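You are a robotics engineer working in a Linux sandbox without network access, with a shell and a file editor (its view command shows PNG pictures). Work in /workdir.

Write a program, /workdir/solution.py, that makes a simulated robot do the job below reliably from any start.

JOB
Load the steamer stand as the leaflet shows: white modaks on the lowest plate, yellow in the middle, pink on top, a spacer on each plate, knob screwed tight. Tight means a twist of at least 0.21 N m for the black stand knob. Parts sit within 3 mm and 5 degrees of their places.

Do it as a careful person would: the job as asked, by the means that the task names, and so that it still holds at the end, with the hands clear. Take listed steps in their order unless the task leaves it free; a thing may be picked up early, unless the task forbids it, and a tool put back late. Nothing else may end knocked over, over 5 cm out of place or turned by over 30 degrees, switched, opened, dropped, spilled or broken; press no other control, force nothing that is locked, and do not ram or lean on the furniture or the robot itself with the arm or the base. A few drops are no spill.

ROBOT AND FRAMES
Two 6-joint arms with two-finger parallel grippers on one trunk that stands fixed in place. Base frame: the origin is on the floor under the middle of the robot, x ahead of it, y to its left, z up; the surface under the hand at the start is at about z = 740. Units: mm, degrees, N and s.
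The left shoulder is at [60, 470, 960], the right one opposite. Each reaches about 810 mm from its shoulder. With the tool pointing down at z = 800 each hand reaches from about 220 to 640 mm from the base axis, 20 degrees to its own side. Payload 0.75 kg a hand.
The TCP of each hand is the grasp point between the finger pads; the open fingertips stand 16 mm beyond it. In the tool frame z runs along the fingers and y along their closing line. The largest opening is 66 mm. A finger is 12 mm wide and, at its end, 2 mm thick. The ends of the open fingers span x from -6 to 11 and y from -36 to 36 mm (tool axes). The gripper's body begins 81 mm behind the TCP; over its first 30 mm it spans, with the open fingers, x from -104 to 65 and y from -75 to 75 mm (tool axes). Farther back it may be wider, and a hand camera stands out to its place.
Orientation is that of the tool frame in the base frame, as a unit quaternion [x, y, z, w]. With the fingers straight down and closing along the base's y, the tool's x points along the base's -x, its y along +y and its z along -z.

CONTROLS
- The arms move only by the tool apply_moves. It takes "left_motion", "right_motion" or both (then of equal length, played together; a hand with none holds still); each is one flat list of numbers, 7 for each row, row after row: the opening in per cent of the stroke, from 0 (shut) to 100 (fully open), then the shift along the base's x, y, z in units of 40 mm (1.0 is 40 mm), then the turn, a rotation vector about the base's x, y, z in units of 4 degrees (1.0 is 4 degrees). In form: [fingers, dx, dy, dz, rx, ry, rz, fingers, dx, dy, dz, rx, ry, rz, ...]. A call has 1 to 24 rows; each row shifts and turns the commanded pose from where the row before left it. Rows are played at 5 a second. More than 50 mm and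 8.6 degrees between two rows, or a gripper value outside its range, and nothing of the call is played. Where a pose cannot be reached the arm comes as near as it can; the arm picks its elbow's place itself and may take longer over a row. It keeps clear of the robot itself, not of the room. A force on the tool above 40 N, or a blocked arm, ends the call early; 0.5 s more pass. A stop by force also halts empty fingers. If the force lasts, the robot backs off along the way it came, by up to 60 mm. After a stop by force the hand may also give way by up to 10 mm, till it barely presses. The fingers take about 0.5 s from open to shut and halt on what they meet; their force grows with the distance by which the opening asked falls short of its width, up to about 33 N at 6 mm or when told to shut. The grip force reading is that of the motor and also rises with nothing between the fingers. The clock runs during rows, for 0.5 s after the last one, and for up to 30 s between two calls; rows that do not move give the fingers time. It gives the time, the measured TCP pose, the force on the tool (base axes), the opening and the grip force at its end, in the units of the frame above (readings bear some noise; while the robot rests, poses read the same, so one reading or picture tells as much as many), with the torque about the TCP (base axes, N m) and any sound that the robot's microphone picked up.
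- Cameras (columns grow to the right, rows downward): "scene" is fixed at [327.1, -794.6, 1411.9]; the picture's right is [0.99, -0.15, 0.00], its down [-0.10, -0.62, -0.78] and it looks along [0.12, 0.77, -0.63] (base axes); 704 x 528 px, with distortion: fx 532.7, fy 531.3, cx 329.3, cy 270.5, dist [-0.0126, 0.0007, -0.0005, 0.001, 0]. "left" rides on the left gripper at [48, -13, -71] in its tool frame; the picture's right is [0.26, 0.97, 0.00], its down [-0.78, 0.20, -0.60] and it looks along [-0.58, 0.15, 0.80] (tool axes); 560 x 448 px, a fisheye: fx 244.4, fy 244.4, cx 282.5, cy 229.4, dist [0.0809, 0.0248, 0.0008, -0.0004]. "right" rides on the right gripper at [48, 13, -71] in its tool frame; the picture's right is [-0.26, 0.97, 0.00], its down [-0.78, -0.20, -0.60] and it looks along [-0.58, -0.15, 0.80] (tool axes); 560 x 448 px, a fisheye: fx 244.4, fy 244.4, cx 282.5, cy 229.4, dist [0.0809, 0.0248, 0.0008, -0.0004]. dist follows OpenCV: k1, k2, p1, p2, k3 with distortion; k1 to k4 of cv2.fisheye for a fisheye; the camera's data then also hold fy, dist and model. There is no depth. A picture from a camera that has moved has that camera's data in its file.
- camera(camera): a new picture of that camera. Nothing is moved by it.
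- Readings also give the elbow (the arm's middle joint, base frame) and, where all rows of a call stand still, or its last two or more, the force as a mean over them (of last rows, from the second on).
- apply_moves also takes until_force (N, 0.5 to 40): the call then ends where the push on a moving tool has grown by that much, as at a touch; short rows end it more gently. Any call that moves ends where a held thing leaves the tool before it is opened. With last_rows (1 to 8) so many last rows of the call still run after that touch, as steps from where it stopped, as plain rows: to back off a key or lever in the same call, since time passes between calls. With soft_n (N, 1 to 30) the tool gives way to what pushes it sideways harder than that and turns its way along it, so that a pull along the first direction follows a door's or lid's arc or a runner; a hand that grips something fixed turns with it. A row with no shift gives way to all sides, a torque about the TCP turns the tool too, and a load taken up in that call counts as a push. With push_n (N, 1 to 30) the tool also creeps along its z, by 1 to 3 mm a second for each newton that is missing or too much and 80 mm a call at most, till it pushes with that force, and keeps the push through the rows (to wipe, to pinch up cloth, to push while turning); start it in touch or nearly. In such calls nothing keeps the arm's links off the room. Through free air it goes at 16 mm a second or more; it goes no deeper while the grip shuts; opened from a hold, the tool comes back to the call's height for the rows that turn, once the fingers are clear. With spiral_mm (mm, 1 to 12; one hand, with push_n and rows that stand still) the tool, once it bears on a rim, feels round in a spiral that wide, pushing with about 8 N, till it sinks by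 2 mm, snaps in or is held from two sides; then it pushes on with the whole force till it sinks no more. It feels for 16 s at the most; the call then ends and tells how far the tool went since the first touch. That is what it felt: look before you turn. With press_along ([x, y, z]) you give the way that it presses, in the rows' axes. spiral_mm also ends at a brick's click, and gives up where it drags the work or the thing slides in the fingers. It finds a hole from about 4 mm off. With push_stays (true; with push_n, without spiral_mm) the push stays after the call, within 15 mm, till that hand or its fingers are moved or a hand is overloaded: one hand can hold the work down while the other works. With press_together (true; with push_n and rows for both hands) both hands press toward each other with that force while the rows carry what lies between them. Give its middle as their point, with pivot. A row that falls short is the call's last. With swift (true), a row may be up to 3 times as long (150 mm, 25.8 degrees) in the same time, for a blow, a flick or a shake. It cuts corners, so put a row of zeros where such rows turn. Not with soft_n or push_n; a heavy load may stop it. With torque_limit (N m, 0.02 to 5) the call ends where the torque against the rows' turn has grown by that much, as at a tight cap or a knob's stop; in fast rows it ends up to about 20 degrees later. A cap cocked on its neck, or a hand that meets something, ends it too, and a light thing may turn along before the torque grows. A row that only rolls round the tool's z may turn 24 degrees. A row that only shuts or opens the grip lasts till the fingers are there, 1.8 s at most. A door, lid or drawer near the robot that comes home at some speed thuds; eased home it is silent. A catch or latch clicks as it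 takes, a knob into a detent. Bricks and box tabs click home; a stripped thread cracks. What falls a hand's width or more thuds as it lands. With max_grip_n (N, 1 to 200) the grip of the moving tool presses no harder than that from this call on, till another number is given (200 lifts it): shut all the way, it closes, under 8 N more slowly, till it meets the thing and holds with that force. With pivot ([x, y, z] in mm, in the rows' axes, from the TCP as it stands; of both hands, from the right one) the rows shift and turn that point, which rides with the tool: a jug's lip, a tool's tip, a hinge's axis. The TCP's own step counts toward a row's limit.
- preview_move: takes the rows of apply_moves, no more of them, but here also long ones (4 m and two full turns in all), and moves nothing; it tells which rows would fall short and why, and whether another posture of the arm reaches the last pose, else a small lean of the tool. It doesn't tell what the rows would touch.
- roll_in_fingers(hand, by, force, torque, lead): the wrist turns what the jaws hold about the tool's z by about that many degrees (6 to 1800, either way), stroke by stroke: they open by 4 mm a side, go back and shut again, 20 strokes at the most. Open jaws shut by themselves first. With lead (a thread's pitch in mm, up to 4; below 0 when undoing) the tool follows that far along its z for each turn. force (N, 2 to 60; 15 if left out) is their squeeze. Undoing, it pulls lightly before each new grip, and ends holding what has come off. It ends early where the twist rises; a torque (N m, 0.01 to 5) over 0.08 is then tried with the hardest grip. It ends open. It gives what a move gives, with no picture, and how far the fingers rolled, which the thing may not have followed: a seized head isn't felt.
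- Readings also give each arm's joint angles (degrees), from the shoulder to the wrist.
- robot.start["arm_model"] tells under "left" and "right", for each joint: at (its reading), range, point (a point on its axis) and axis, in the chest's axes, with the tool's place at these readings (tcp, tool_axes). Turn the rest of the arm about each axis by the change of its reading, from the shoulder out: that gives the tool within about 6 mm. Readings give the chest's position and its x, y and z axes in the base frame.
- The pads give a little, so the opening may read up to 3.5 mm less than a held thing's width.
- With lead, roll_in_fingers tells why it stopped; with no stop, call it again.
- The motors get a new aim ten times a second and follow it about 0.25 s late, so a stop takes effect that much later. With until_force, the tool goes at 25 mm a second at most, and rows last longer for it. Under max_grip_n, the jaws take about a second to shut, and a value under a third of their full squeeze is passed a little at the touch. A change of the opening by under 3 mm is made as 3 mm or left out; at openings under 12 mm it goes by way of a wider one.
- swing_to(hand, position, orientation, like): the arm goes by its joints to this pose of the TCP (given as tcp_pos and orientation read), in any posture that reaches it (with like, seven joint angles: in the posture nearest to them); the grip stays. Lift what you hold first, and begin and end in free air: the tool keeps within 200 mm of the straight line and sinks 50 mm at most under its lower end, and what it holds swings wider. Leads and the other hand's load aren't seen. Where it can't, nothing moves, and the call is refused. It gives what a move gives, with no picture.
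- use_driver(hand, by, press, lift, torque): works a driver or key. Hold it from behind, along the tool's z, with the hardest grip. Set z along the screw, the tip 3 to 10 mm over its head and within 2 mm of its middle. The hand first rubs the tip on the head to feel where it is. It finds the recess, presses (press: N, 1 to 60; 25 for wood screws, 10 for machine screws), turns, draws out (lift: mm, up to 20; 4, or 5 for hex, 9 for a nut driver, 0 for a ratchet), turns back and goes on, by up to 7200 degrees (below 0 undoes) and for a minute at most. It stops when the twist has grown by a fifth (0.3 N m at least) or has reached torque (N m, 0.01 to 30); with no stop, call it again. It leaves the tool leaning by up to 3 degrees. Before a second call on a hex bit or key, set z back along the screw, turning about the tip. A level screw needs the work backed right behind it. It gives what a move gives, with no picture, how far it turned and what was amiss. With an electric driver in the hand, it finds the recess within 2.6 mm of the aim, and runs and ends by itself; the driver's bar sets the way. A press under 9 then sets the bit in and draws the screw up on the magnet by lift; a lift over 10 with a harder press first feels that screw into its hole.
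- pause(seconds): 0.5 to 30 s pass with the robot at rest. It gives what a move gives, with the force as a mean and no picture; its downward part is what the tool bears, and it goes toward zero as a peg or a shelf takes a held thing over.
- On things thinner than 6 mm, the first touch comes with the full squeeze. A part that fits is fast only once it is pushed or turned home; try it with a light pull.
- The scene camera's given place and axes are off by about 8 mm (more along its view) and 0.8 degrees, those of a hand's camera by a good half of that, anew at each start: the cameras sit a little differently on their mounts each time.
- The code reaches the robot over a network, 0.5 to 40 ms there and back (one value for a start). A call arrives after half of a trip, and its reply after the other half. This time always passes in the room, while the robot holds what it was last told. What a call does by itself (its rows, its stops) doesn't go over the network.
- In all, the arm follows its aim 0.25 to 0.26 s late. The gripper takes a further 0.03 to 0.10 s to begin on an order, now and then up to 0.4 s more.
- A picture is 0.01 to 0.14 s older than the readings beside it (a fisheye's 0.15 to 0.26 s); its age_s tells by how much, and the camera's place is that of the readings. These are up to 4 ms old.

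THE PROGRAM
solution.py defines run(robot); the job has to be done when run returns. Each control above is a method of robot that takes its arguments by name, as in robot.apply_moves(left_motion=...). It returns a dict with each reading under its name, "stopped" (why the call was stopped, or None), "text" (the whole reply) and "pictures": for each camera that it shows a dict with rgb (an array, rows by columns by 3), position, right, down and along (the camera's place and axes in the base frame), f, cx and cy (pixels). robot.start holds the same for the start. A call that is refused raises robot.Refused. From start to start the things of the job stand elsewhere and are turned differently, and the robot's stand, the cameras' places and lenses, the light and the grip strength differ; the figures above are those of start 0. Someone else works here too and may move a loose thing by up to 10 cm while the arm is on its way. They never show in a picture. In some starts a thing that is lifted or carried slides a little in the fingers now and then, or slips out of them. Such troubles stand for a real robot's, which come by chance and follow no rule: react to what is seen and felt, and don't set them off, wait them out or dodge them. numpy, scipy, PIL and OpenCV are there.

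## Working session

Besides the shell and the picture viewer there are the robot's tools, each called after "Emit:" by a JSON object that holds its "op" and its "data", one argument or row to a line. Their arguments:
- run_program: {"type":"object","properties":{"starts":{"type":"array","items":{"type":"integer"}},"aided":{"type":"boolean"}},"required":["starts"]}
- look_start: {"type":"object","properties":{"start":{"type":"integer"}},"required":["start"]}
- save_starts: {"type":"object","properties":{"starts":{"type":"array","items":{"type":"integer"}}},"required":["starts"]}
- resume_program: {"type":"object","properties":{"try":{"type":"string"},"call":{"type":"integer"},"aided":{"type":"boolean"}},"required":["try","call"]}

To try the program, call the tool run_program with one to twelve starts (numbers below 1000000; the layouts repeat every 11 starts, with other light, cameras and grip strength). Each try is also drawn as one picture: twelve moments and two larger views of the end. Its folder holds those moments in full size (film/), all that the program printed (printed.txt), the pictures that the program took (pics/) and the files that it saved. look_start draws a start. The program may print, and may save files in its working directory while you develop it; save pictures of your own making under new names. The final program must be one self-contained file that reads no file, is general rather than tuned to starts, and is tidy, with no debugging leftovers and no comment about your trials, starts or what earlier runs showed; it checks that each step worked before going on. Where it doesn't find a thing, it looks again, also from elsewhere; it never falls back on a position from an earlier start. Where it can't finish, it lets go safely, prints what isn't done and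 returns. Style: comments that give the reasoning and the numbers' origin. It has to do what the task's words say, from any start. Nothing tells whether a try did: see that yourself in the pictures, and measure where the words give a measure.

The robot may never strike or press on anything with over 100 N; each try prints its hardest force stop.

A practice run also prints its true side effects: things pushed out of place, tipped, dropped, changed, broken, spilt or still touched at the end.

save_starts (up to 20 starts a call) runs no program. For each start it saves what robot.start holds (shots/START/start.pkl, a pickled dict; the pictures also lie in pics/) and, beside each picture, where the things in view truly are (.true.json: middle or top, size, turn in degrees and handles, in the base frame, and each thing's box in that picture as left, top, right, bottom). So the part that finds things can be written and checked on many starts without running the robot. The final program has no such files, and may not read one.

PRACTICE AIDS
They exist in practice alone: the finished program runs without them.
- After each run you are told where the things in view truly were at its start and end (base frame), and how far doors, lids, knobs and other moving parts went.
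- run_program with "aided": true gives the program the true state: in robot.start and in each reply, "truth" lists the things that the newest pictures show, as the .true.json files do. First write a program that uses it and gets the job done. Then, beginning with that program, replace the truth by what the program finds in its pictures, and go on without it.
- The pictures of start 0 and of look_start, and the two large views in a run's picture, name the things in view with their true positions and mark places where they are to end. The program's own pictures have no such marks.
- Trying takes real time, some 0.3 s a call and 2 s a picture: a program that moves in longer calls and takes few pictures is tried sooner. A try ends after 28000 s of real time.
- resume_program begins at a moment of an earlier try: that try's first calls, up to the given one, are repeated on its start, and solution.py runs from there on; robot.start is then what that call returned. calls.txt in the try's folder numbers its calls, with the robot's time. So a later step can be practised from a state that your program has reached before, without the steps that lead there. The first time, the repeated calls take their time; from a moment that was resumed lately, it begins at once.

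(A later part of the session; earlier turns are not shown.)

```bash
cd /workdir && cat src/f_room.py src/h_run.py dev/z_dev.py dev/e9.py dev/util.py
```

```text
# ------------------------------------------------------- what stands where

class Thing:
    def __init__(self, kind, p, R=np.eye(3)):
        self.kind, self.p, self.R = kind, p, R
        self.checked = True   # seen since it was last let go

    def columns(self):
        return [[*self.p[:2], radius, self.p[2] + top] for radius, top in self.kind.steps]


def refit(view, kind, p, R, prior, reach, squeeze=np.eye(3)):
    """A part's pose from a close view, given one that may be reach mm off; or None."""
    if kind is PLATE:
        far = np.clip(reach * view.focal[0] / norm(p - view.p), 6, 16)
        fits = [fit_plate(view, p, R, prior, *way) for way in ((5, False), (min(far, 12), False), (far, True))]
        return max((fit for fit in fits if fit and fit.holes >= 5), key=lambda fit: fit.holes, default=None)
    fit = (fit_modak(view, kind, p, R, prior, reach, squeeze) if kind in MODAKS
           else fit_solid(view, kind, p, R, prior, reach))
    return fit if fit and fit.seen > .25 and fit.share > .25 and fit.fill > .6 else None


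class Room:
    """The two arms and what is known of the things around them."""

    # x, y, heading and tilt of the hand for views from above its half of the table; the first
    # is also where it waits. The right arm's are the mirror image.
    OVERVIEW = [(320, 400, -15, 0), (520, 400, -8, 15), (510, 150, -35, 15), (340, 110, -52, 5)]
    OVERVIEW_HEIGHT = ROD_TOP + 65
    GRID = np.arange(200., 900, 5), np.arange(-700., 700, 5)

    def __init__(self, robot):
        self.robot = robot
        self.left, self.right = self.arms = [Arm(robot, side) for side in SHOULDER]
        self.loose, self.loaded = [], []
        self.bare = 0.   # for each place of the grid, whether the bare table has been seen there
        self.whim, self.dice = 0., np.random.default_rng(0)

    def all(self, kind):
        return [thing for thing in self.loose if thing.kind is kind]

    def columns(self, *without):
        """Till the stand is found, anything may be as high as its rod."""
        unknown = [] if self.all(STAND) else [[0, 0, 2000, ROD_TOP]]
        return unknown + [column for thing in self.loose + self.loaded if thing not in without
                          for column in thing.columns()]

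    def shape(self, arm):
        carried = arm.held.kind.underside @ arm.hold[1].T + arm.hold[0] if arm.held else ()
        return hand_shape(arm.side, arm.opening, carried)

    def go(self, arm, p, R, margin=22.):
        if arm.adrift:
            arm.anchor()
        arm.sweep(route(arm, arm.joints(p, R), self.columns(), self.shape(arm), margin))

    def go_over(self, arm, x, y, heading, tilt):
        mirror = 1 if arm is self.left else -1
        self.go(arm, np.array([x, mirror * y, self.OVERVIEW_HEIGHT]), pointing(mirror * heading, tilt))

    def park(self, arm):
        self.go_over(arm, *self.OVERVIEW[0])

    def overview(self, arm, shift=(0, 0, 0, 0)):
        views = []
        for place in self.OVERVIEW:
            self.go_over(arm, *np.add(place, shift))
            views.append(arm.look())
        return views

    def note(self, view):
        """Brings the map up to date: drops what the view shows to be gone, adds what it shows."""
        view.place()
        self.bare = np.maximum(self.bare, view.plan(view.colours['table'], *self.GRID, TABLE))
        for thing in list(self.loose):
            inside = thing.p + thing.kind.middle + ring(.6 * thing.kind.radius, 0, 12)
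            inside = inside[view.shows(inside)]
            if (len(inside) > 5 and norm((thing.p - view.p)[:2]) < 400
                    and sample(view.ground(thing.kind), view.project(inside)).mean() > .4):
                self.loose.remove(thing)
        stack = [column for thing in self.loaded for column in thing.columns()]
        for kind in KINDS:
            for fit in detect(view, kind):
                p, R = fit.pose()
                clash = [thing for thing in self.loose
                         if norm((thing.p - p)[:2]) < .8 * (thing.kind.radius + kind.radius)]
                if (gap(np.linspace(view.p, p + kind.middle, 40), stack) < 0
                        or any(KINDS.index(thing.kind) < min(KINDS.index(kind), 2) for thing in clash)):
                    continue
                thing = next((thing for thing in clash if thing.kind is kind), Thing(kind, p))
                thing.p, thing.R = at_height(p, kind.floor), rz(bearing(R[:, 0]))
                self.loose = [other for other in self.loose if other not in clash] + [thing]

    def search(self, arm, shift=(0, 0, 0, 0)):
        for view in self.overview(arm, shift):
            self.note(view)

    def find(self, arm, kind, wanted=1):
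        """The loose parts of a kind; if too few are known, it looks from two sets of places."""
        for shift in (0, 0, 0, 0), (-25, 50, 30, 0):
            if len(self.all(kind)) < wanted:
                self.search(arm, shift)
        if not self.all(kind):
            raise Trouble(f'no {kind.name} is in sight')
        return self.all(kind)

    # The readings put a hand centimetres off its true place, so both arms are first calibrated
    # on the plates, whose holes give a full pose in every view.

    def calibrate(self, survey, view):
        view.place()
        known = sum(other.build is view.build for other in survey.views) > 2
        for p, R in plate_candidates(view, view.p, 520, TABLE + np.array([0] if known else [-30, 0, 30])):
            fit = fit_plate(view, p, R, spread(30, 30, 30, 6, 6, 10))
            if fit and fit.holes >= 16:
                survey.add(fit)
        if view in survey.views:
            survey.solve(3)
            survey.split_moved(view)

    def plate_view(self, arm, plate, distance, heading, tilt, roll):
        """A hand pose that has the plate in view above the fingers, leaning further if need be."""
        lens_p, lens_R = arm.build.lens()
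        for more in range(0, 45, 5):
            R = pointing(bearing(plate - SHOULDER[arm.side]) + heading * (1 - more / 50), tilt + more, roll)
            p = plate - (distance + 2 * more) * unit(R @ lens_R @ [0, -.3, 1]) - R @ lens_p
            if strain(arm.build.joints(p, R)) < .8 and gap(self.shape(arm) @ R.T + p, self.columns()) > 35:
                return p, R
        return None

    def survey(self):
        survey, views = Survey([arm.build for arm in self.arms]), []
        for arm in self.arms:
            self.park(arm)
        for arm in self.arms:
            views += self.overview(arm)
            self.park(arm)
            fingers = fit_fingers(views[-4:])
            if fingers:
                survey.fingers[arm.build] = fingers
            for view in views[-4:]:
                self.calibrate(survey, view)
        for view in views:
            self.note(view)
        if not survey.marks:
            raise Trouble('no plate is in sight')
        for arm in self.arms:
            wanted = [(0, 230, 0, 10, 0), (0, 220, 35, 35, 0), (0, 220, -35, 35, 0),
                      (0, 240, 0, 15, 90), (0, 240, 0, 15, -90), (0, 240, 0, 20, 150)]
            for rank, *wish in wanted + [(1, 200, 0, 30, 0), (2, 200, 0, 30, 0)] * (arm is self.left):
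                plates = sorted((plate.p for plate in self.all(PLATE)), key=lambda p: norm(p - SHOULDER[arm.side]))
                pose = rank < len(plates) and self.plate_view(arm, plates[rank], *wish)
                if pose:
                    self.go(arm, *pose, 35)
                    views.append(arm.look())
                    self.calibrate(survey, views[-1])
                    self.note(views[-1])
            self.park(arm)
        self.loose, self.bare = [], 0.
        for view in views:
            self.note(view)
        return survey


def run(robot):
    job = Job(robot)
    steps = list(job.steps())
    for done, (name, step, *arguments) in enumerate(steps):
        try:
            job.attempt(step, *arguments)
        except Trouble as trouble:
            job.give_up()
            print(f'Stopped at {name}: {trouble}.')
            print('Not done:', ', '.join(left[0] for left in steps[done:]))
            return
    print('The stand is loaded and its knob is tight.')


# ================================================================= development only
import resource, pickle, base64, sys, time, traceback, zlib
np.set_printoptions(precision=1, suppress=True, linewidth=220)
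class Dev:
    moves = []
    log, calls, clock, truth, gauge, job, fits = [], 0, 0, [], None, None, []
class Proxy:
    def __init__(s, r): s.r, s.start, s.Refused = r, r.start, r.Refused
    def __getattr__(s, name):
        def call(**k):
            Dev.calls += 1
            rep = getattr(s.r, name)(**k); Dev.clock = rep.get('clock', Dev.clock); Dev.last = rep
            if 'truth' in rep: t = rep['truth']; Dev.truth = t if isinstance(t, list) else sum(t.values(), [])
            extra = [l for l in rep['text'].split('\n') if l.strip() and not l.startswith(('left', 'right', 'chest', 'clock', 'truth'))]
            if name != 'camera' and extra: say('  !!', name, [l[:200] for l in extra[:6]])
            return rep
        return call
TRACE = open('trace.txt', 'w')
def say(*a): print(f'[{Dev.calls} {Dev.clock:.0f}s]', *a, file=TRACE, flush=True)
def caller(n=2):
    f = sys._getframe(n); out = []
    while f and len(out) < 2:
        if f.f_code.co_name not in ('wrapped', '<listcomp>', 'refit_'): out.append(f.f_code.co_name)
        f = f.f_back
    return '<'.join(out)
def true_near(kind, p):
    if Dev.gauge is None or not Dev.truth: return ''
    w = 'foot' if kind is STAND else kind.name
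    T = [(rz(Dev.gauge[0]) @ np.array(t['centre'], float) + Dev.gauge[1] - UP * t['size'][2] / 2, t) for t in Dev.truth if w in t['name']]
    if not T: return ''
    c, t = min(T, key=lambda ct: norm(ct[0] - p)); return f'| est-true {p - c} tilt {t.get("tilt")}'
_look = Arm.look
def look(s):
    v = _look(s); v.n = Dev.calls; pic = dict(Dev.last['pictures'][s.side]); pic['rgb'] = None
    Dev.log.append(dict(n=v.n, tag=caller(), side=s.side, pic=pic, q=s.q.copy(), opening=s.opening, build=dict(s.build.__dict__, x=s.build.x.copy()), truth=Dev.truth)); return v
Arm.look = look
_refit = refit
def refit_(view, kind, p, R, prior, reach, *a):
    f = _refit(view, kind, p, R, prior, reach, *a); Dev.fits.append((view.n, kind.name, p, R, prior, reach, caller()))
    if not f: say('  ', caller(), kind.name, 'NO FIT', p, true_near(kind, p)); return f
    q, Q = f.pose(); d = np.r_[q - p, rotvec(Q @ R.T)]
    say('  ', caller(), kind.name, q, 'lean %.1f' % lean(Q), 'd', d, f'holes {f.holes}' if kind is PLATE else f'seen {f.seen:.2f} share {f.share:.2f} fill {f.fill:.2f}', *(['hold', f.in_tool()[0]] if 'hold' in caller() else []), true_near(kind, q)); return f
refit = refit_
_settle = Arm.settle
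def settle(s, p, R, tolerance=(.7, 1.5, 1., 2.), point=np.zeros(3), tries=8):
    n = Dev.calls; ok = _settle(s, p, R, tolerance, point, tries); say('   settle', ok, Dev.calls - n, s.miss(p, R, point)); return ok
Arm.settle = settle
_sink = Arm.sink
def sink(s, d, *a):
    z = s.pose()[0]; _sink(s, d, *a); say('   sink %.1f' % d, *a, s.pose()[0] - z, 'F', s.reply[s.side + '_contact_force'])
Arm.sink = sink
_roll = Arm.roll
def roll(s, to, pace, *a, **k):
    r = _roll(s, to, pace, *a, **k); say('   roll %.0f' % to, '%.1f' % s.q[5], s.pose()[0], 'M', s.reply[s.side + '_moment'][2], s.opening); return r
Arm.roll = roll
_follow = Arm.follow
def follow(s, path, free=True, **k):
    q0, bias = s.q.copy(), s.bias.copy(); _follow(s, path, free, **k); Dev.moves.append((Dev.calls, s.side, caller(), free, q0, np.array(path[-2:]), len(path), s.q.copy(), bias, s.payload))
Arm.follow = follow
_fingers = Arm.fingers
def fingers(s, width, *a, **k):
    w = _fingers(s, width, *a, **k)
    if width < 34: say('   shut', w, s.reply[s.side + '_gripper_force'], 'q', s.q.round())
    return w
Arm.fingers = fingers
_sight_rod = sight_rod
def sight_rod(view, p, low, *a):
    r = _sight_rod(view, p, low, *a); say('   rod', None if r is None else '%.2f at %.0f' % (r[1] - r[0] @ p[:2], bearing(r[0]))); return r
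def true_cup(thing):
    try:
        W = lambda t: rz(Dev.gauge[0]) @ np.array(t['centre'], float) + Dev.gauge[1]
        m = min((t for t in Dev.truth if 'modak' in t['name']), key=lambda t: norm(W(t) - thing.p - 20 * UP)); P = min((t for t in Dev.truth if 'plate' in t['name']), key=lambda t: norm(W(t) - thing.p))
        d = (np.array(m['centre'], float) - P['centre']) @ rz(bearing(Dev.job.top_plate().R[:, 0]) + wrap(P['yaw'] + 45 - bearing(Dev.job.top_plate().R[:, 0]), 90)); d = d - [0, 0, 10]
        return f"TRUE {min(d - CUPS, key=norm)} tilt {m['tilt']}"
    except Exception as e: return ''
def traced(name):
    f = getattr(Job, name)
    def wrapped(s, *a, **k):
        say(name, *[getattr(x, 'name', None) or getattr(x, 'side', None) or (f'{x.kind.name} {x.p}' if isinstance(x, Thing) else ('h%.0f t%.0f' % (bearing(np.cross(x[:, 1], UP)), 180 - lean(x)) if np.shape(x) == (3, 3) else '')) for x in a])
        r = f(s, *a, **k)
        if isinstance(r, (np.ndarray, float)): say(' ->', name, r)
        if name in ('carry_modak', 'check_modak'): P = s.top_plate(); say(' -> placed', min((a[0].p - P.p) @ P.R - CUPS, key=norm), a[0].checked, true_cup(a[0]))
        return r
    setattr(Job, name, wrapped)
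for name in 'bring_stand thread fill carry_modak take set_aside locate_rod search set_knob tighten knob_height recover check_modak'.split():
    if hasattr(Job, name): traced(name)
def show_map(job):
    for kind in KINDS: say('map', kind.name, len(job.all(kind)), *[t.p[:2].round() for t in job.all(kind)])
def set_gauge(job, truth):
    M = np.array([t.p[:2] for t in job.all(PLATE)]); P = [t['centre'] for t in truth if 'plate' in t['name']]
    if len(M) < 2 or not P: return
    T = np.array([min(P, key=lambda c: norm(m - c[:2]))[:2] for m in M], float); a, b = T - T.mean(0), M - M.mean(0)
    ang = np.degrees(np.arctan2((a[:, 0] * b[:, 1] - a[:, 1] * b[:, 0]).sum(), (a * b).sum())); Dev.gauge = (ang, np.r_[M.mean(0), 0] - rz(ang) @ np.r_[T.mean(0), 0]); say('gauge %.2f' % ang, Dev.gauge[1])
def checkpoint(job, step):
    pack = lambda t: t and (t.kind.name, t.p, t.R)
    st = dict(bare=job.bare > .5, step=step, calls=Dev.calls, gauge=Dev.gauge, loose=[pack(t) for t in job.loose], loaded=[pack(t) for t in job.loaded],
              arms=[dict({k: v for k, v in a.__dict__.items() if k not in ('robot', 'reply', 'build', 'held', 'origin')}, build=a.build.__dict__, held=pack(a.held)) for a in job.arms])
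    open(f'state_{step}.py', 'w').write('STATE = %r\n' % base64.b64encode(pickle.dumps(st))); say('CHECKPOINT', step, 'MB', resource.getrusage(0).ru_maxrss // 1024, 'cpu %.0f' % time.process_time()); dev_save()
def restore(robot, text):
    st = pickle.loads(base64.b64decode(text)); K = {k.name: k for k in KINDS}; un = lambda t: t and Thing(K[t[0]], t[1], t[2])
    job = Job.__new__(Job); job.robot = robot; job.whim, job.dice = 0., np.random.default_rng(0); job.loose, job.loaded, job.bare, job.arms = [un(t) for t in st['loose']], [un(t) for t in st['loaded']], st['bare'].astype(np.float32), []
    Dev.calls, Dev.gauge = st['calls'], st['gauge']; rep = robot.start if 'left_opening' in robot.start and 'left_joint angles' in robot.start else robot.pause(seconds=.5)
    for d in st['arms']:
        a = Arm.__new__(Arm); a.__dict__.update(d); a.robot = robot; a.build = Build.__new__(Build); a.build.__dict__.update(d['build']); a.held = un(d['held']); a.adrift = d.get('adrift', False); a.note(rep); job.arms.append(a)
    job.left, job.right = job.arms; return job, st['step']
def dev_save(): pickle.dump(dict(log=Dev.log, fits=Dev.fits, moves=Dev.moves), open('log.pkl', 'wb'))
def run(robot):
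    robot = Proxy(robot); job, first = restore(robot, STATE) if robot.start['clock'] > 1 else (Job(robot), 0); Dev.job = job
    def logged(step):
        def f(*a):
            try: return step(*a)
            except Trouble as e: say('TROUBLE', e); print(Dev.calls, str(e)[:70]); robot.camera(camera='scene'); dev_save(); raise
        return f
    job.recover = logged(job.recover)
    try:
        for k, (name, step, *a) in list(enumerate(job.steps()))[first:LAST]:
            S = job.attempt(logged(step), *a)
            if k == 0:
                show_map(job); set_gauge(job, sum((e['truth'] for e in Dev.log), []))
                say('chi', np.percentile([f.chi for L in S.views.values() for m, f in L], [50, 75, 90, 100]), len(S.marks), [a.build in S.fingers for a in job.arms]); del S
            checkpoint(job, k + 1)
    except Exception: traceback.print_exc(file=TRACE); print('FAILED', traceback.format_exc().split('\n')[-2]); robot.camera(camera='scene')
    finally: dev_save(); TRACE.flush()
LAST = 99
import pickle, sys, base64, json, time
sys.path.insert(0,'/workdir/dev')
from lib import *
from cam import zoom, dots, save
np.set_printoptions(precision=2, suppress=True, linewidth=200)
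def views(run, n):
    start=pickle.load(open(f'/workdir/shots/{n}/start.pkl','rb')); out=[]
    for tag,h,rep,q,op,x in pickle.load(open(f'/workdir/runs/{run}/log.pkl','rb')):
        if h=='scene': continue
        b=Build(h,start); b.x=x; v=View(rep['pictures'][h],b,q,op); v.tag=tag; t=rep.get('truth',[]); v.truth=t if isinstance(t,list) else sum(t.values(),[]); out.append(v)
    return out
def side(v,p,w=30,lo=-8,hi=48,k=12):
    """picture rectified on the vertical plane through p that faces the camera"""
    d=unit(at_height(p-v.p,0)); e=np.cross(d,UP); s=np.arange(-w*k,w*k+1)/k; z=np.arange(hi*k,lo*k-1,-1)/k
    X=p+s[None,:,None]*e+z[:,None,None]*UP
    im=cv2.remap(v.rgb,v.project(X).astype(np.float32),None,cv2.INTER_CUBIC).clip(0,255).astype(np.uint8)
    for i in range(-w,w+1,5):
        for j in range(0,hi,5): cv2.circle(im,((i+w)*k,(hi-j)*k),1,(255,0,0),-1)
    return im
import glob
def rundir(run): return glob.glob(f'/workdir/runs/{run}*')[0]
@functools.lru_cache(None)
def runlog(run):
    d=rundir(run); L=pickle.load(open(d+'/log.pkl','rb'))
    files=sorted((f for f in glob.glob(d+'/pics/*.png') if 'scene' not in f and '/000_' not in f),key=lambda f:int(f.split('/')[-1].split('_')[0]))
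    if L['log'][0]['n']>12: files=files[-len(L['log']):]
    K={k.name:k for k in KINDS}
    return {e['n']:(e,f) for e,f in zip(L['log'],files)},[(f[0],K[f[1]],*f[2:]) for f in L['fits']]
@functools.lru_cache(6)
def getview(run,n):
    e,f=runlog(run)[0][n]; pic=dict(e['pic'],rgb=cv2.imread(f)[...,::-1].copy())
    b=Build.__new__(Build); b.__dict__.update(e['build']); v=View(pic,b,e['q'],e['opening']); v.tag,v.truth,v.n=e['tag'],e['truth'],e['n']; return v
def overlay(v,kind,p,R,col=(255,0,0),im=None,k=1.5):
    box=(0,0,560,448)
    if im is None: im=zoom(v.rgb.astype(np.uint8),box,k)
    if kind is PLATE: X=np.vstack([HOLES,np.repeat(CUPS,36,0)+CUP_RIM*UP+CUP_RADIUS*np.tile(ring(1,0,36),(4,1))])@R.T+p
    else: X=silhouette(v,kind,p,R)[0]@R.T+p
    dots(im,v.project(X[v.shows(X)]),box,k,col,1.2); return im
def grid(ims,c=2):
    ims=ims+[ims[0]*0]*(-len(ims)%c); save('/workdir/v/m.png',np.vstack([np.hstack(ims[i:i+c]) for i in range(0,len(ims),c)]))
def load_state(path):
    d={}; exec(open(path).read(),d); st=pickle.loads(base64.b64decode(d['STATE'])); K={k.name:k for k in KINDS}; un=lambda t:t and Thing(K[t[0]],t[1],t[2])
    job=Job.__new__(Job); job.whim,job.dice=0.,np.random.default_rng(0); job.loose,job.loaded,job.overviews,job.arms=[un(t) for t in st['loose']],[un(t) for t in st['loaded']],[],[]
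    for d in st['arms']:
        a=Arm.__new__(Arm); a.__dict__.update(d); a.build=Build.__new__(Build); a.build.__dict__.update(d['build']); a.held=un(d['held']); job.arms.append(a)
    job.left,job.right=job.arms; return job
def scenes(run): return [cv2.imread(f)[...,::-1].copy() for f in sorted(glob.glob(rundir(run)+'/pics/*scene.png'),key=lambda f:int(f.split('/')[-1].split('_')[0]))[1:]]
def jsonview(run,name,state,opening):
    d=rundir(run); pic=json.load(open(f'{d}/pics/{name}.json')); pic={k:(np.array(v) if isinstance(v,list) else v) for k,v in pic.items()}; pic['rgb']=cv2.imread(f'{d}/pics/{name}.png')[...,::-1].copy(); pic.setdefault('f',pic.get('fx'))
    job=load_state(f'{d}/state_{state}.py'); side=name.split('_')[1]; b=getattr(job,side).build
    R=picture_axes(pic)@b.lens_R.T; q=ideal_joints(side,pic['position']-R@b.lens_p,R); v=View(pic,b,q,opening); v.job=job; return v
Build.balance=np.ones(3)
```

```bash
cd /workdir && ls runs/026_start1 && wc -l runs/026_start*/trace.txt && awk -F'[][ ]' '$2>=575 && $2<=700' runs/026_start1/trace.txt | cut -c1-220
```

```text
calls.txt
film
film.png
log.pkl
pics
printed.txt
solution.py
state_1.py
state_10.py
state_11.py
state_2.py
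state_3.py
state_4.py
state_5.py
state_6.py
state_7.py
state_8.py
state_9.py
trace.txt
   464 runs/026_start1/trace.txt
   426 runs/026_start10/trace.txt
   405 runs/026_start3/trace.txt
   430 runs/026_start5/trace.txt
   494 runs/026_start8/trace.txt
  2219 total
[576 1213s]    see_plate<carry_modak plate [314.8 -17.5 873.9] lean 0.1 d [ 0.6  0.8 -0.1  0.2  0.   0.1] holes 11 | est-true [ 0.   1.3 -0.1] tilt 0
[576 1213s]    see_modak<carry_modak pink modak [325.8 -66.3 878. ] lean 0.1 d [-0.2 -0.3  0.2 -0.  -0.  28.7] seen 1.00 share 0.75 fill 0.98 | est-true [-0.   1.5 -0. ] tilt 0
[576 1213s]  -> placed [0.  0.4 0.2] True TRUE [0.2 0.6 0. ] tilt 0
[577 1218s] CHECKPOINT 10 MB 337 cpu 67
[577 1218s] thread knob 
[577 1218s] locate_rod h-85 t52
[579 1224s]    rod None
[581 1226s]    rod -0.39 at 8
[583 1229s]    rod -0.44 at 27
[585 1232s]    rod None
[587 1234s]    rod 1.37 at -2
[587 1234s] TROUBLE the rod is not where it was
[588 1234s] recover
[591 1244s] search left
[600 1262s] thread knob 
[600 1262s] locate_rod h-85 t52
[602 1267s]    rod None
[604 1270s]    rod -0.31 at 8
[606 1272s]    rod None
[608 1275s]    rod None
[610 1278s]    rod None
[610 1278s] TROUBLE the rod is not where it was
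[611 1278s] recover
[614 1287s] search left
[623 1306s] thread knob 
[623 1306s] locate_rod h-35 t52
[625 1311s]    rod -0.62 at 39
[627 1314s]    rod -0.10 at 57
[629 1317s]    rod None
[631 1320s]    rod 0.61 at 67
[631 1320s]  -> locate_rod [312.4 -16.3 740. ]
[631 1320s] take left knob [512.2 389.  740. ] h35 t52
[635 1328s]    sight<take knob [509.7 385.9 743.1] lean 0.4 d [-2.5 -3.   3.1  0.4 -0.1  6.8] seen 1.00 share 0.81 fill 1.00 | est-true [-1.7 -1.3  3.1] tilt 0
[637 1332s]    settle True 1 [ 0.7  0.7  0.3  0.4 -0.5  1.1]
[638 1332s]    sight<take knob [510.1 386.1 741.2] lean 0.5 d [ 0.3  0.2 -1.9  0.1  0.  -0.4] seen 1.00 share 0.56 fill 1.00 | est-true [-1.4 -1.2  1.2] tilt 0
[639 1335s]    shut 30.4 24.2 q [ -28.   37.  116.   93.   43. -147.]
[641 1337s]    check_hold<take knob [507.4 386.8 787.3] lean 1.0 d [-0.   0.1  0.  -1.1  0.3  0.5] seen 0.89 share 0.61 fill 1.00 hold [17.1  0.1 18.1] | est-true [-2.1 -1.5  1.3] tilt 1
[644 1344s]    check_hold<put_on_rod knob [310.3 -16.5 963.1] lean 1.4 d [-0.1  0.1  0.1  0.8 -0.1 -0.3] seen 0.88 share 0.66 fill 0.97 hold [17.1  0.2 17.9] | est-true [-3.5  3.4  0.1] tilt 1
[649 1352s]    settle True 4 [ 0.4  0.1  0.8 -0.   0.1 -0.3]
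[650 1355s]    sink 9.0 [ 0.3 -0.4 -8.8] F [0.3, -0.8, -1.6]
[654 1361s]    see_seated<put_on_rod knob [312.  -15.5 935.2] lean 0.3 d [-0.4  0.8  1.7 -0.3 -0.  -8.8] seen 1.00 share 0.72 fill 0.98 | est-true [-2.8  3.3  2.2] tilt 0
[655 1367s] tighten
[656 1368s] knob_height
[658 1373s]    see_plate<knob_height plate [314.5 -18.3 873.5] lean 0.1 d [-0.4 -0.8 -0.3 -0.1 -0.1 -0.1] holes 18 | est-true [-0.3  0.5 -0.5] tilt 0
[658 1373s]    knob_height<tighten knob [314.5 -18.5 934.7] lean 0.1 d [ 0.1 -0.1  5.2  0.1  0.1  0. ] seen 1.00 share 0.78 fill 1.00 | est-true [-0.3  0.4  1.7] tilt 0
[658 1373s]  -> knob_height 9.152113346197126
[660 1378s]    roll -150 -149.6 [315.3 -19.  953.4] M -0.09 44.5
[662 1382s]    settle True 2 [-0.6 -0.6 -0.3  0.7 -0.4  0.2]
[663 1383s]    shut 30.4 24.1 q [  61.   35.   59.   -1.   86. -149.]
[664 1385s]   !! apply_moves ['stopped in row 4 (right hand): the torque grew by the amount asked; the commanded pose is now the measured one']
[664 1385s]    roll -49 -144.4 [315.5 -18.1 949.4] M -0.11 30.4
[665 1386s]    roll -140 -141.2 [315.6 -18.  949.5] M 0.14 30.4
[666 1389s]    roll -41 -41.3 [315.2 -19.3 949.6] M 0.13 30.0
[667 1393s]    roll 59 57.9 [314.8 -17.6 950.1] M 0.12 30.0
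[668 1396s]    roll 150 148.5 [315.4 -17.2 950.2] M 0.11 29.6
[669 1397s]    roll 149 147.7 [315.2 -17.2 950.2] M -0.09 29.6
[671 1402s]    roll -150 -150.0 [316.6 -11.3 967.3] M -0.12 44.1
[676 1415s]    settle False 5 [ -1.7  -2.9 -10.1  -1.1  -0.1  -4.6]
[677 1416s]    shut 30.4 23.5 q [  61.   34.   58.   -0.   85. -154.]
[678 1421s]    roll -54 -54.2 [317.5 -19.  959.6] M 0.12 30.4
[679 1424s]    roll 46 44.9 [314.3 -15.3 960.1] M 0.07 30.4
[680 1428s]    roll 145 143.5 [316.8 -14.  959. ] M 0.12 30.8
[681 1429s]    roll 150 148.3 [317.  -14.  958.8] M 0.09 30.8
[682 1430s]    roll 148 147.8 [316.7 -14.3 958.5] M -0.13 30.8
[684 1435s]    roll -150 -150.3 [318.3  -5.9 978.2] M -0.09 43.7
[689 1448s]    settle False 5 [ -0.5  -3.8 -10.1  -1.8  -0.4  -6.7]
[690 1450s]    shut 31.2 23.0 q [  60.   34.   59.    1.   85. -157.]
[691 1454s]    roll -57 -57.2 [317.5 -18.  960. ] M 0.15 31.2
[692 1457s]    roll 43 42.0 [314.1 -16.8 959.7] M 0.09 30.8
[693 1461s]    roll 142 140.6 [315.5 -14.3 959.5] M 0.13 31.2
[694 1462s]    roll 150 148.7 [315.6 -14.3 959.4] M 0.11 31.2
[695 1463s]    roll 149 148.1 [315.4 -14.6 959.4] M -0.11 31.2
[697 1468s]    roll -150 -150.0 [317.3  -6.7 980.9] M -0.07 44.1
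```

```bash
cd /workdir && for s in 3 5 8 10; do echo == $s; grep -n -E "roll |stopped|tighten|settle|TROUBLE|knob_height [0-9]" runs/026_start$s/trace.txt | awk '/tighten/{f=1} f' | cut -d: -f2- | cut -c1-110 | awk '{printf "%s\n",$0}' | grep -v -E "roll (-5[0-9]|-4[0-9]|5[0-9]|4[0-9]) " | tail -32; done
```

```text
== 3
[579 1248s]    roll -150 -150.1 [312.7 -20.4 954.2] M -0.09 43.4
[580 1250s]    settle True 1 [-0.5 -0.2 -0.3 -0.1 -0.2 -0.4]
[584 1262s]    roll 147 146.4 [312.4 -21.6 948.2] M 0.14 29.8
[585 1263s]    roll 146 146.1 [312.5 -21.7 948. ] M -0.12 29.8
[587 1268s]    roll -150 -150.1 [312.1 -21.3 945.9] M -0.12 43.7
[588 1270s]    settle True 1 [-1.  -0.1 -0.2 -0.8  0.1 -0.1]
[592 1282s]    roll 148 146.4 [312.3 -21.4 948. ] M 0.22 30.6
[593 1283s]    roll 146 146.2 [312.3 -21.5 948. ] M -0.14 30.6
[595 1288s]    roll -150 -150.1 [312.  -21.  947.2] M -0.09 43.6
[595 1288s]    settle True 0 [-0.7 -0.5  1.8 -0.9  0.  -0. ]
[599 1300s]    roll 148 146.5 [312.2 -21.4 945.8] M 0.15 30.8
[600 1301s]    roll 147 146.2 [312.2 -21.7 945.9] M -0.12 30.8
[602 1306s]    roll -150 -150.0 [311.7 -21.1 945.5] M -0.1 43.8
[603 1308s]    settle True 1 [-0.2  0.2  1.2 -1.   0.2 -0. ]
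[607 1320s]    roll 148 147.4 [312.3 -22.1 946.6] M 0.13 29.8
[608 1321s]    roll 147 147.3 [312.2 -22.2 946.6] M -0.11 29.8
[610 1326s]    roll -150 -149.7 [311.1 -22.2 946. ] M -0.09 43.8
[612 1329s]    settle True 2 [-0.1  0.   2.  -0.2  0.2 -0.2]
[616 1341s]    roll 149 148.2 [312.2 -21.9 945.9] M 0.17 29.6
[617 1342s]    roll 148 148.1 [312.2 -22.2 946.2] M -0.12 29.6
[619 1348s]    roll -150 -150.1 [311.4 -21.6 946.3] M -0.1 43.6
[621 1350s]    settle True 2 [-0.   0.6  1.5 -0.3 -0.1  0.1]
[625 1363s]    roll 148 147.4 [312.2 -22.3 946.7] M 0.19 30.6
[626 1364s]    roll 147 147.4 [312.2 -22.3 946.6] M -0.13 30.6
[628 1369s]    roll -150 -149.8 [312.2 -21.5 946.3] M -0.12 43.6
[629 1370s]    settle True 1 [-0.4  0.3  0.1 -0.7 -0.1 -0. ]
[633 1382s]    roll 149 148.3 [312.1 -22.4 948. ] M 0.17 30.8
[634 1384s]    roll 148 148.3 [312.1 -22.4 947.8] M 0.0 30.8
[636 1389s]    roll -150 -149.6 [311.6 -21.6 948. ] M -0.08 43.8
[636 1389s]    settle True 0 [-0.2  0.1  1.  -0.9 -0.3 -0. ]
[644 1403s]    knob_height<tighten knob [311.4 -22.6 928.6] lean 0.2 d [-0.1  0.1 -1.5 -0.  -0.1 -0. ] seen 1.
[644 1403s]  -> knob_height 2.5320082079047523
== 5
[634 1377s]    roll 149 148.4 [315.3 -10.3 963.2] M -0.09 30.2
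[636 1382s]    roll -150 -150.4 [312.8  -3.3 986.9] M -0.09 44.4
[641 1396s]    settle False 5 [ -1.7  -4.   -8.7  -1.1  -1.  -10.6]
[643 1401s]    roll -62 -63.1 [318.8 -10.8 959.4] M 0.15 30.4
[644 1405s]    roll 37 36.3 [312.2  -9.8 958.8] M 0.1 30.4
[645 1408s]    roll 136 135.0 [314.2  -6.8 958.6] M 0.1 30.4
[646 1410s]    roll 150 148.9 [314.2  -6.8 958.3] M 0.13 30.4
[647 1411s]    roll 149 148.5 [313.7  -7.2 958. ] M -0.1 30.4
[649 1416s]    roll -150 -150.4 [311.3   1.  979.5] M -0.13 44.4
[654 1429s]    settle False 5 [-1.  -2.6 -9.6 -0.9 -1.2 -8.7]
[656 1434s]    roll -61 -61.3 [316.2  -9.3 959.3] M 0.15 30.7
[657 1438s]    roll 39 38.0 [309.6  -8.2 959. ] M 0.13 30.7
[658 1441s]    roll 138 137.0 [312.4  -4.9 959.3] M 0.11 30.7
[659 1443s]    roll 150 149.1 [312.5  -4.9 958.8] M 0.13 30.7
[660 1444s]    roll 149 149.1 [312.4  -4.9 958.9] M -0.09 30.7
[662 1449s]    roll -150 -150.3 [310.1   2.5 982.4] M -0.1 43.8
[667 1463s]    settle False 5 [-0.9 -4.2 -8.4 -1.2 -0.9 -8.7]
[669 1468s]    roll -60 -61.4 [314.2  -6.3 958.7] M 0.13 30.2
[670 1472s]    roll 39 37.8 [308.1  -6.  958. ] M 0.1 30.2
[671 1476s]    roll 138 136.7 [309.1  -2.  958.2] M 0.13 30.4
[672 1477s]    roll 150 149.0 [308.5  -2.4 957.7] M 0.08 30.4
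[673 1478s]    roll 149 148.6 [308.4  -2.5 957.6] M -0.09 30.4
[675 1483s]    roll -150 -150.5 [308.2   4.4 981. ] M -0.08 44.4
[680 1498s]    settle False 5 [  0.2  -6.6 -15.6  -1.9  -1.2  -9.8]
[681 1500s] TROUBLE the fingers did not shut on the knob
[697 1534s] tighten
[700 1539s]    knob_height<tighten knob [306.8  -5.3 929.1] lean 0.6 d [-0.4  0.2 -0.9 -0.1 -0.2  0. ] seen 0.
[700 1539s]  -> knob_height 3.134605356437376
[702 1545s]    roll -150 -149.8 [307.   -5.9 952.9] M -0.1 43.5
[703 1547s]    settle True 1 [-0.1  0.3  0.5  0.5 -0.2 -0. ]
[712 1565s]    knob_height<tighten knob [307.1  -4.5 927.7] lean 0.3 d [-0.1  0.  -2.2  0.   0.  -0. ] seen 1.
[712 1565s]  -> knob_height 1.849176729050619
== 8
[718 1517s]    roll 149 149.0 [318.1 -23.2 950. ] M 0.12 31.0
[719 1518s]    roll 149 149.0 [318.1 -23.2 950.1] M 0.04 31.0
[721 1523s]    roll -150 -150.0 [316.7 -22.4 948.9] M -0.09 43.9
[723 1526s]    settle True 2 [-0.2 -0.2 -0.1  0.6 -0.6 -0.8]
[727 1539s]    roll 149 148.0 [318.1 -22.7 947.7] M 0.13 29.5
[728 1540s]    roll 148 148.0 [318.1 -22.7 947.8] M -0.05 29.5
[730 1545s]    roll -150 -149.7 [317.2 -21.7 948.5] M -0.08 43.6
[731 1546s]    settle True 1 [ 0.7 -0.5  0.8 -0.5 -0.7  0.2]
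[735 1559s]    roll 149 148.5 [318.  -23.3 947.2] M 0.12 29.9
[736 1560s]    roll 149 148.4 [318.  -23.4 947.3] M -0.14 29.9
[738 1565s]    roll -150 -149.9 [317.3 -21.7 948.6] M -0.08 43.9
[740 1568s]    settle True 2 [ 0.6 -0.4 -0.2  0.1 -0.4 -1. ]
[744 1580s]    roll 148 147.8 [317.9 -23.7 948.1] M 0.13 31.0
[745 1581s]    roll 148 147.8 [317.9 -23.7 948.1] M -0.07 31.0
[747 1586s]    roll -150 -150.1 [317.  -21.8 948.9] M -0.05 43.9
[749 1588s]    settle True 2 [-0.2 -0.4 -0.1  0.5 -0.6 -1.4]
[753 1601s]    roll 147 146.1 [318.3 -22.5 948. ] M 0.15 30.6
[754 1602s]    roll 146 146.1 [318.  -22.9 948.3] M -0.11 30.6
[756 1607s]    roll -150 -149.7 [316.6 -24.  949.3] M -0.1 44.6
[757 1609s]    settle True 1 [-0.3 -0.6 -0.  -0.3 -0.6  0.6]
[759 1614s]   !! apply_moves ['stopped in row 15 (right hand): the torque grew by the amount asked; the comman
[762 1622s]    roll 150 149.6 [315.5 -23.3 949.7] M 0.09 29.9
[763 1624s]    roll 150 149.7 [315.7 -23.3 949.8] M -0.11 29.9
[765 1629s]    roll -150 -149.8 [317.7 -24.2 968.7] M -0.11 43.9
[770 1643s]    settle False 5 [ -0.8  -3.6 -14.7  -0.4  -1.5  -2.8]
[771 1645s] TROUBLE the fingers did not shut on the knob
[787 1680s] tighten
[790 1686s] TROUBLE the plate is not where it was
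[804 1714s] tighten
[807 1720s] TROUBLE the plate is not where it was
    self.tighten()
  File "solution.py", line 1752, in tighten
== 10
[617 1292s]    roll -150 -150.0 [312.9 -18.  951. ] M -0.08 44.0
[618 1294s]    settle True 1 [-0.3 -0.2 -0.1  0.2  0.  -0.1]
[622 1306s]    roll 148 147.4 [314.  -16.8 948.1] M 0.11 29.4
[623 1307s]    roll 147 147.4 [314.  -16.8 948.1] M -0.17 29.4
[625 1312s]    roll -150 -150.2 [312.8 -19.2 948. ] M -0.1 44.5
[626 1314s]    settle True 1 [-0.  -0.7 -1.1  0.4 -0.2 -0.3]
[630 1326s]    roll 148 147.2 [314.2 -16.  948.7] M 0.08 29.8
[631 1327s]    roll 147 147.1 [314.1 -16.1 948.7] M -0.14 29.8
[633 1332s]    roll -150 -150.5 [313.1 -17.8 949.6] M -0.12 43.8
[634 1334s]    settle True 1 [-0.  -0.6 -1.3  0.2  0.2 -0.5]
[638 1346s]    roll 148 146.4 [314.1 -16.2 949.2] M 0.11 30.7
[639 1347s]    roll 146 146.3 [314.  -16.1 949.1] M -0.16 30.7
[641 1352s]    roll -150 -150.4 [312.9 -18.4 949.6] M -0.09 43.8
[643 1355s]    settle True 2 [ 0.6 -0.2 -1.6  0.9 -0.1 -0.3]
[647 1367s]    roll 147 146.0 [314.2 -17.2 949.2] M 0.14 30.7
[648 1368s]    roll 146 146.0 [314.2 -17.2 949.3] M -0.1 30.7
[650 1373s]    roll -150 -150.5 [313.3 -17.8 949.2] M -0.09 43.7
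[652 1376s]    settle True 2 [-0.   0.1  0.1  0.4 -0.2 -0.1]
[656 1388s]    roll 147 146.2 [314.2 -17.  948.1] M 0.14 29.6
[657 1389s]    roll 146 146.1 [314.2 -17.  948.1] M -0.13 29.6
[659 1394s]    roll -150 -150.7 [313.3 -19.5 946.9] M -0.09 43.5
[661 1397s]    settle True 2 [-0.  -0.6 -0.5  0.5 -0.2  0. ]
[668 1408s]    roll -38 -39.4 [314.  -16.7 949. ] M 0.29 29.8
[669 1409s]    roll -35 -37.0 [313.9 -16.8 949. ] M 0.39 29.6
[670 1410s]    roll -33 -34.5 [313.9 -16.7 949. ] M 0.33 29.6
[671 1412s]    roll -30 -32.0 [313.9 -16.7 948.9] M 0.38 29.6
[672 1413s]    roll -28 -29.7 [313.9 -16.6 948.9] M 0.37 29.6
[673 1414s]    roll -26 -27.2 [314.  -16.6 948.8] M 0.41 29.6
[674 1415s]    roll -23 -24.8 [314.1 -16.5 948.9] M 0.45 29.6
[675 1416s]    roll -25 -24.8 [314.  -16.5 948.7] M -0.22 29.4
[679 1423s]    knob_height<tighten knob [313.7 -17.  927.6] lean 0.1 d [ 0.  -0.1 -2.6  0.1  0.   0. ] seen 1.
[679 1423s]  -> knob_height 1.401331455099836
```

```bash
cd /workdir && cat src/a_geom.py
```

```text
import contextlib
import functools
import heapq
import itertools
import time

import cv2
import numpy as np
from scipy.linalg import block_diag
from scipy.ndimage import map_coordinates
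from scipy.optimize import linear_sum_assignment
from scipy.spatial.transform import Rotation

DEG = np.pi / 180
UP = np.array([0., 0., 1.])
TABLE = 740.


class Trouble(Exception):
    """A step that cannot be finished; the text says why."""


# ---------------------------------------------------------------- geometry

def rx(a):
    c, s = np.cos(a * DEG), np.sin(a * DEG)
    return np.array([[1, 0, 0], [0, c, -s], [0, s, c]])


def ry(a):
    c, s = np.cos(a * DEG), np.sin(a * DEG)
    return np.array([[c, 0, s], [0, 1, 0], [-s, 0, c]])


def rz(a):
    c, s = np.cos(a * DEG), np.sin(a * DEG)
    return np.array([[c, -s, 0], [s, c, 0], [0, 0, 1]])


def turn(vector):
    """The matrix of a rotation vector in degrees."""
    return cv2.Rodrigues(np.asarray(vector, float) * DEG)[0]


def rotvec(R):
    return Rotation.from_matrix(R).as_rotvec(degrees=True)


def skew(v):
    return np.array([[0, -v[2], v[1]], [v[2], 0, -v[0]], [-v[1], v[0], 0]])


def norm(v):
    return np.linalg.norm(v, axis=-1)


def unit(v):
    return v / np.maximum(norm(v), 1e-9)[..., None]


def wrap(angle, period=360.):
    return (angle + period / 2) % period - period / 2


def bearing(v):
    return np.arctan2(v[1], v[0]) / DEG


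def toward(heading):
    return rz(heading)[:, 0]


def lean(R):
    """How far a thing's axis is off the vertical, in degrees."""
    return np.arccos(np.clip(R[2, 2], -1, 1)) / DEG


def at_height(p, z):
    return np.array([p[0], p[1], z], float)


def pointing(heading, tilt, roll=0.):
    """Tool orientation: fingers down, their tips swung out by tilt toward heading."""
    return rz(heading) @ ry(180 - tilt) @ rz(roll)


def ring(radius, z, n):
    a = np.arange(n) * 2 * np.pi / n
    return np.column_stack([radius * np.cos(a), radius * np.sin(a), np.full(n, float(z))])


# -------------------------------------------------------------- kinematics
# Link lengths and ranges are those of robot.start["arm_model"]. The left arm's
# first, fourth and sixth joints count the other way round.

SHOULDER = {'left': np.array([60., 470., 960.]), 'right': np.array([60., -470., 960.])}
JOINT_SIGN = {'left': np.array([-1, 1, 1, -1, 1, -1.]), 'right': np.ones(6)}
UPPER_ARM, FOREARM, HAND = np.array([59.55, 0., 300.]), 300., 199.8
WRIST_TO_TOOL = np.array([[0, 0, 1], [0, 1, 0], [-1, 0, 0.]])
JOINT_LOW = np.array([-175, -104, 2, -175, -105, -175.])
JOINT_HIGH = np.array([175, 70, 178, 175, 126, 175.])


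def chain(side, q):
    """TCP, tool axes, and a point and the axis of each joint, for an ideal arm."""
    R1 = rz(q[0])
    R2 = R1 @ ry(q[1])
    R3 = R2 @ ry(q[2] - 90)
    R4 = R3 @ rx(q[3])
    R5 = R4 @ ry(q[4])
    shoulder = SHOULDER[side]
    elbow = shoulder + R2 @ UPPER_ARM
    wrist = elbow + R3[:, 0] * FOREARM
    return (wrist + R5[:, 0] * HAND, R5 @ rx(q[5]) @ WRIST_TO_TOOL,
            np.array([shoulder, shoulder, elbow, wrist, wrist, wrist]),
            np.array([UP, R1[:, 1], R1[:, 1], R3[:, 0], R4[:, 1], R5[:, 0]]))


def jacobian(points, axes, at):
    """Shift of the point at (mm) and turn (degrees) for a degree about each axis."""
    return np.vstack([np.cross(axes, at - points).T * DEG, axes.T])


def ideal_joints(side, p, R):
    """Joint angles of an ideal arm for a tool pose, elbow up and wrist bent down; or None."""
    w = p - R[:, 2] * HAND - SHOULDER[side]
    upper = norm(UPPER_ARM)
    c = (w @ w - upper ** 2 - FOREARM ** 2) / (2 * upper * FOREARM)
    if abs(c) > 1:
        return None
    bend, crank = np.arccos(c), np.arctan2(UPPER_ARM[0], UPPER_ARM[2])
    rise = np.arctan2(FOREARM * np.sin(bend), upper + FOREARM * c)
    q1, q2, q3 = bearing(w), (np.arctan2(norm(w[:2]), w[2]) - rise - crank) / DEG, (bend + crank) / DEG
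    M = (rz(q1) @ ry(q2 + q3 - 90)).T @ R @ WRIST_TO_TOOL.T
    return np.array([q1, q2, q3, np.arctan2(M[1, 0], -M[2, 0]) / DEG,
                     np.arccos(np.clip(M[0, 0], -1, 1)) / DEG, np.arctan2(M[0, 1], M[0, 2]) / DEG])


def read_joints(side, reply):
    """Joint readings come in tenths of a degree; the TCP and elbow readings sharpen them."""
    q = np.array(reply[side + '_joint angles'])[[0, 1, 3, 4, 5, 6]] * JOINT_SIGN[side]
    p, R, points, axes = chain(side, q)
    J = jacobian(points, axes, p)
    read_R = Rotation.from_quat(reply[side + '_orientation']).as_matrix()
    rows = [J[:3] / .1, J[3:] / .05, jacobian(points, axes, points[2])[:3] * [1, 1, 0, 0, 0, 0] / .1,
            np.eye(6) / .035]
    gaps = [(reply[side + '_tcp_pos'] - p) / .1, rotvec(read_R @ R.T) / .05,
            (reply[side + '_elbow'] - points[2]) / .1, np.zeros(6)]
    return q + np.linalg.lstsq(np.vstack(rows), np.concatenate(gaps), rcond=None)[0]


class Build:
    """One arm as it really is: x holds the zero errors of its six joints, the shift and tilt of
    its mount, and the shift and turn of its camera on the hand."""

    # Spread of these errors: the hand lies 2 to 6 degrees and a centimetre or two off its
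    # readings, the camera about 5 mm and half a degree off its given place.
    SPREAD = np.array([1.5, 1.5, 2, 3, 3, 3, 10, 10, 8, .4, .4, 4, 4, 4, .5, .5, .5])

    def __init__(self, side, start):
        self.side = side
        self.x = np.zeros(len(self.SPREAD))
        p, R = chain(side, read_joints(side, start))[:2]
        picture = start['pictures'][side]
        self.lens_p = (picture['position'] - p) @ R
        self.lens_R = R.T @ picture_axes(picture)
        self.balance = white_balance(picture['rgb'])

    def base(self):
        tilt = turn([*self.x[9:11], 0])
        return SHOULDER[self.side] + self.x[6:9] - tilt @ SHOULDER[self.side], tilt

    def chain(self, q):
        p, R, points, axes = chain(self.side, q + self.x[:6])
        shift, tilt = self.base()
        return tilt @ p + shift, tilt @ R, points @ tilt.T + shift, axes @ tilt.T

    def tool(self, q):
        return self.chain(q)[:2]

    def joints(self, p, R):
        """The readings at which the tool truly has this pose, or None."""
        shift, tilt = self.base()
        q = ideal_joints(self.side, (p - shift) @ tilt, tilt.T @ R)
        return None if q is None else q - self.x[:6]

    def lens(self):
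        """The camera's pose in the tool frame."""
        return self.lens_p + self.x[11:14], turn(self.x[14:17]) @ self.lens_R

    def camera(self, q):
        """The camera's pose in the room, and how it shifts and turns with each entry of x."""
        p, R, points, axes = self.chain(q)
        lens_p, lens_R = self.lens()
        eye = p + R @ lens_p
        J = np.zeros((6, len(self.x)))
        J[:, :6] = jacobian(points, axes, eye)
        J[:3, 6:9] = np.eye(3)
        J[:, 9:11] = jacobian(points[:2], np.eye(3)[:2], eye)
        J[:3, 11:14] = J[3:, 14:17] = R
        return eye, R @ lens_R, J


def picture_axes(picture):
    axes = np.column_stack([picture['right'], picture['down'], picture['along']])
    return Rotation.from_matrix(axes).as_matrix()
```

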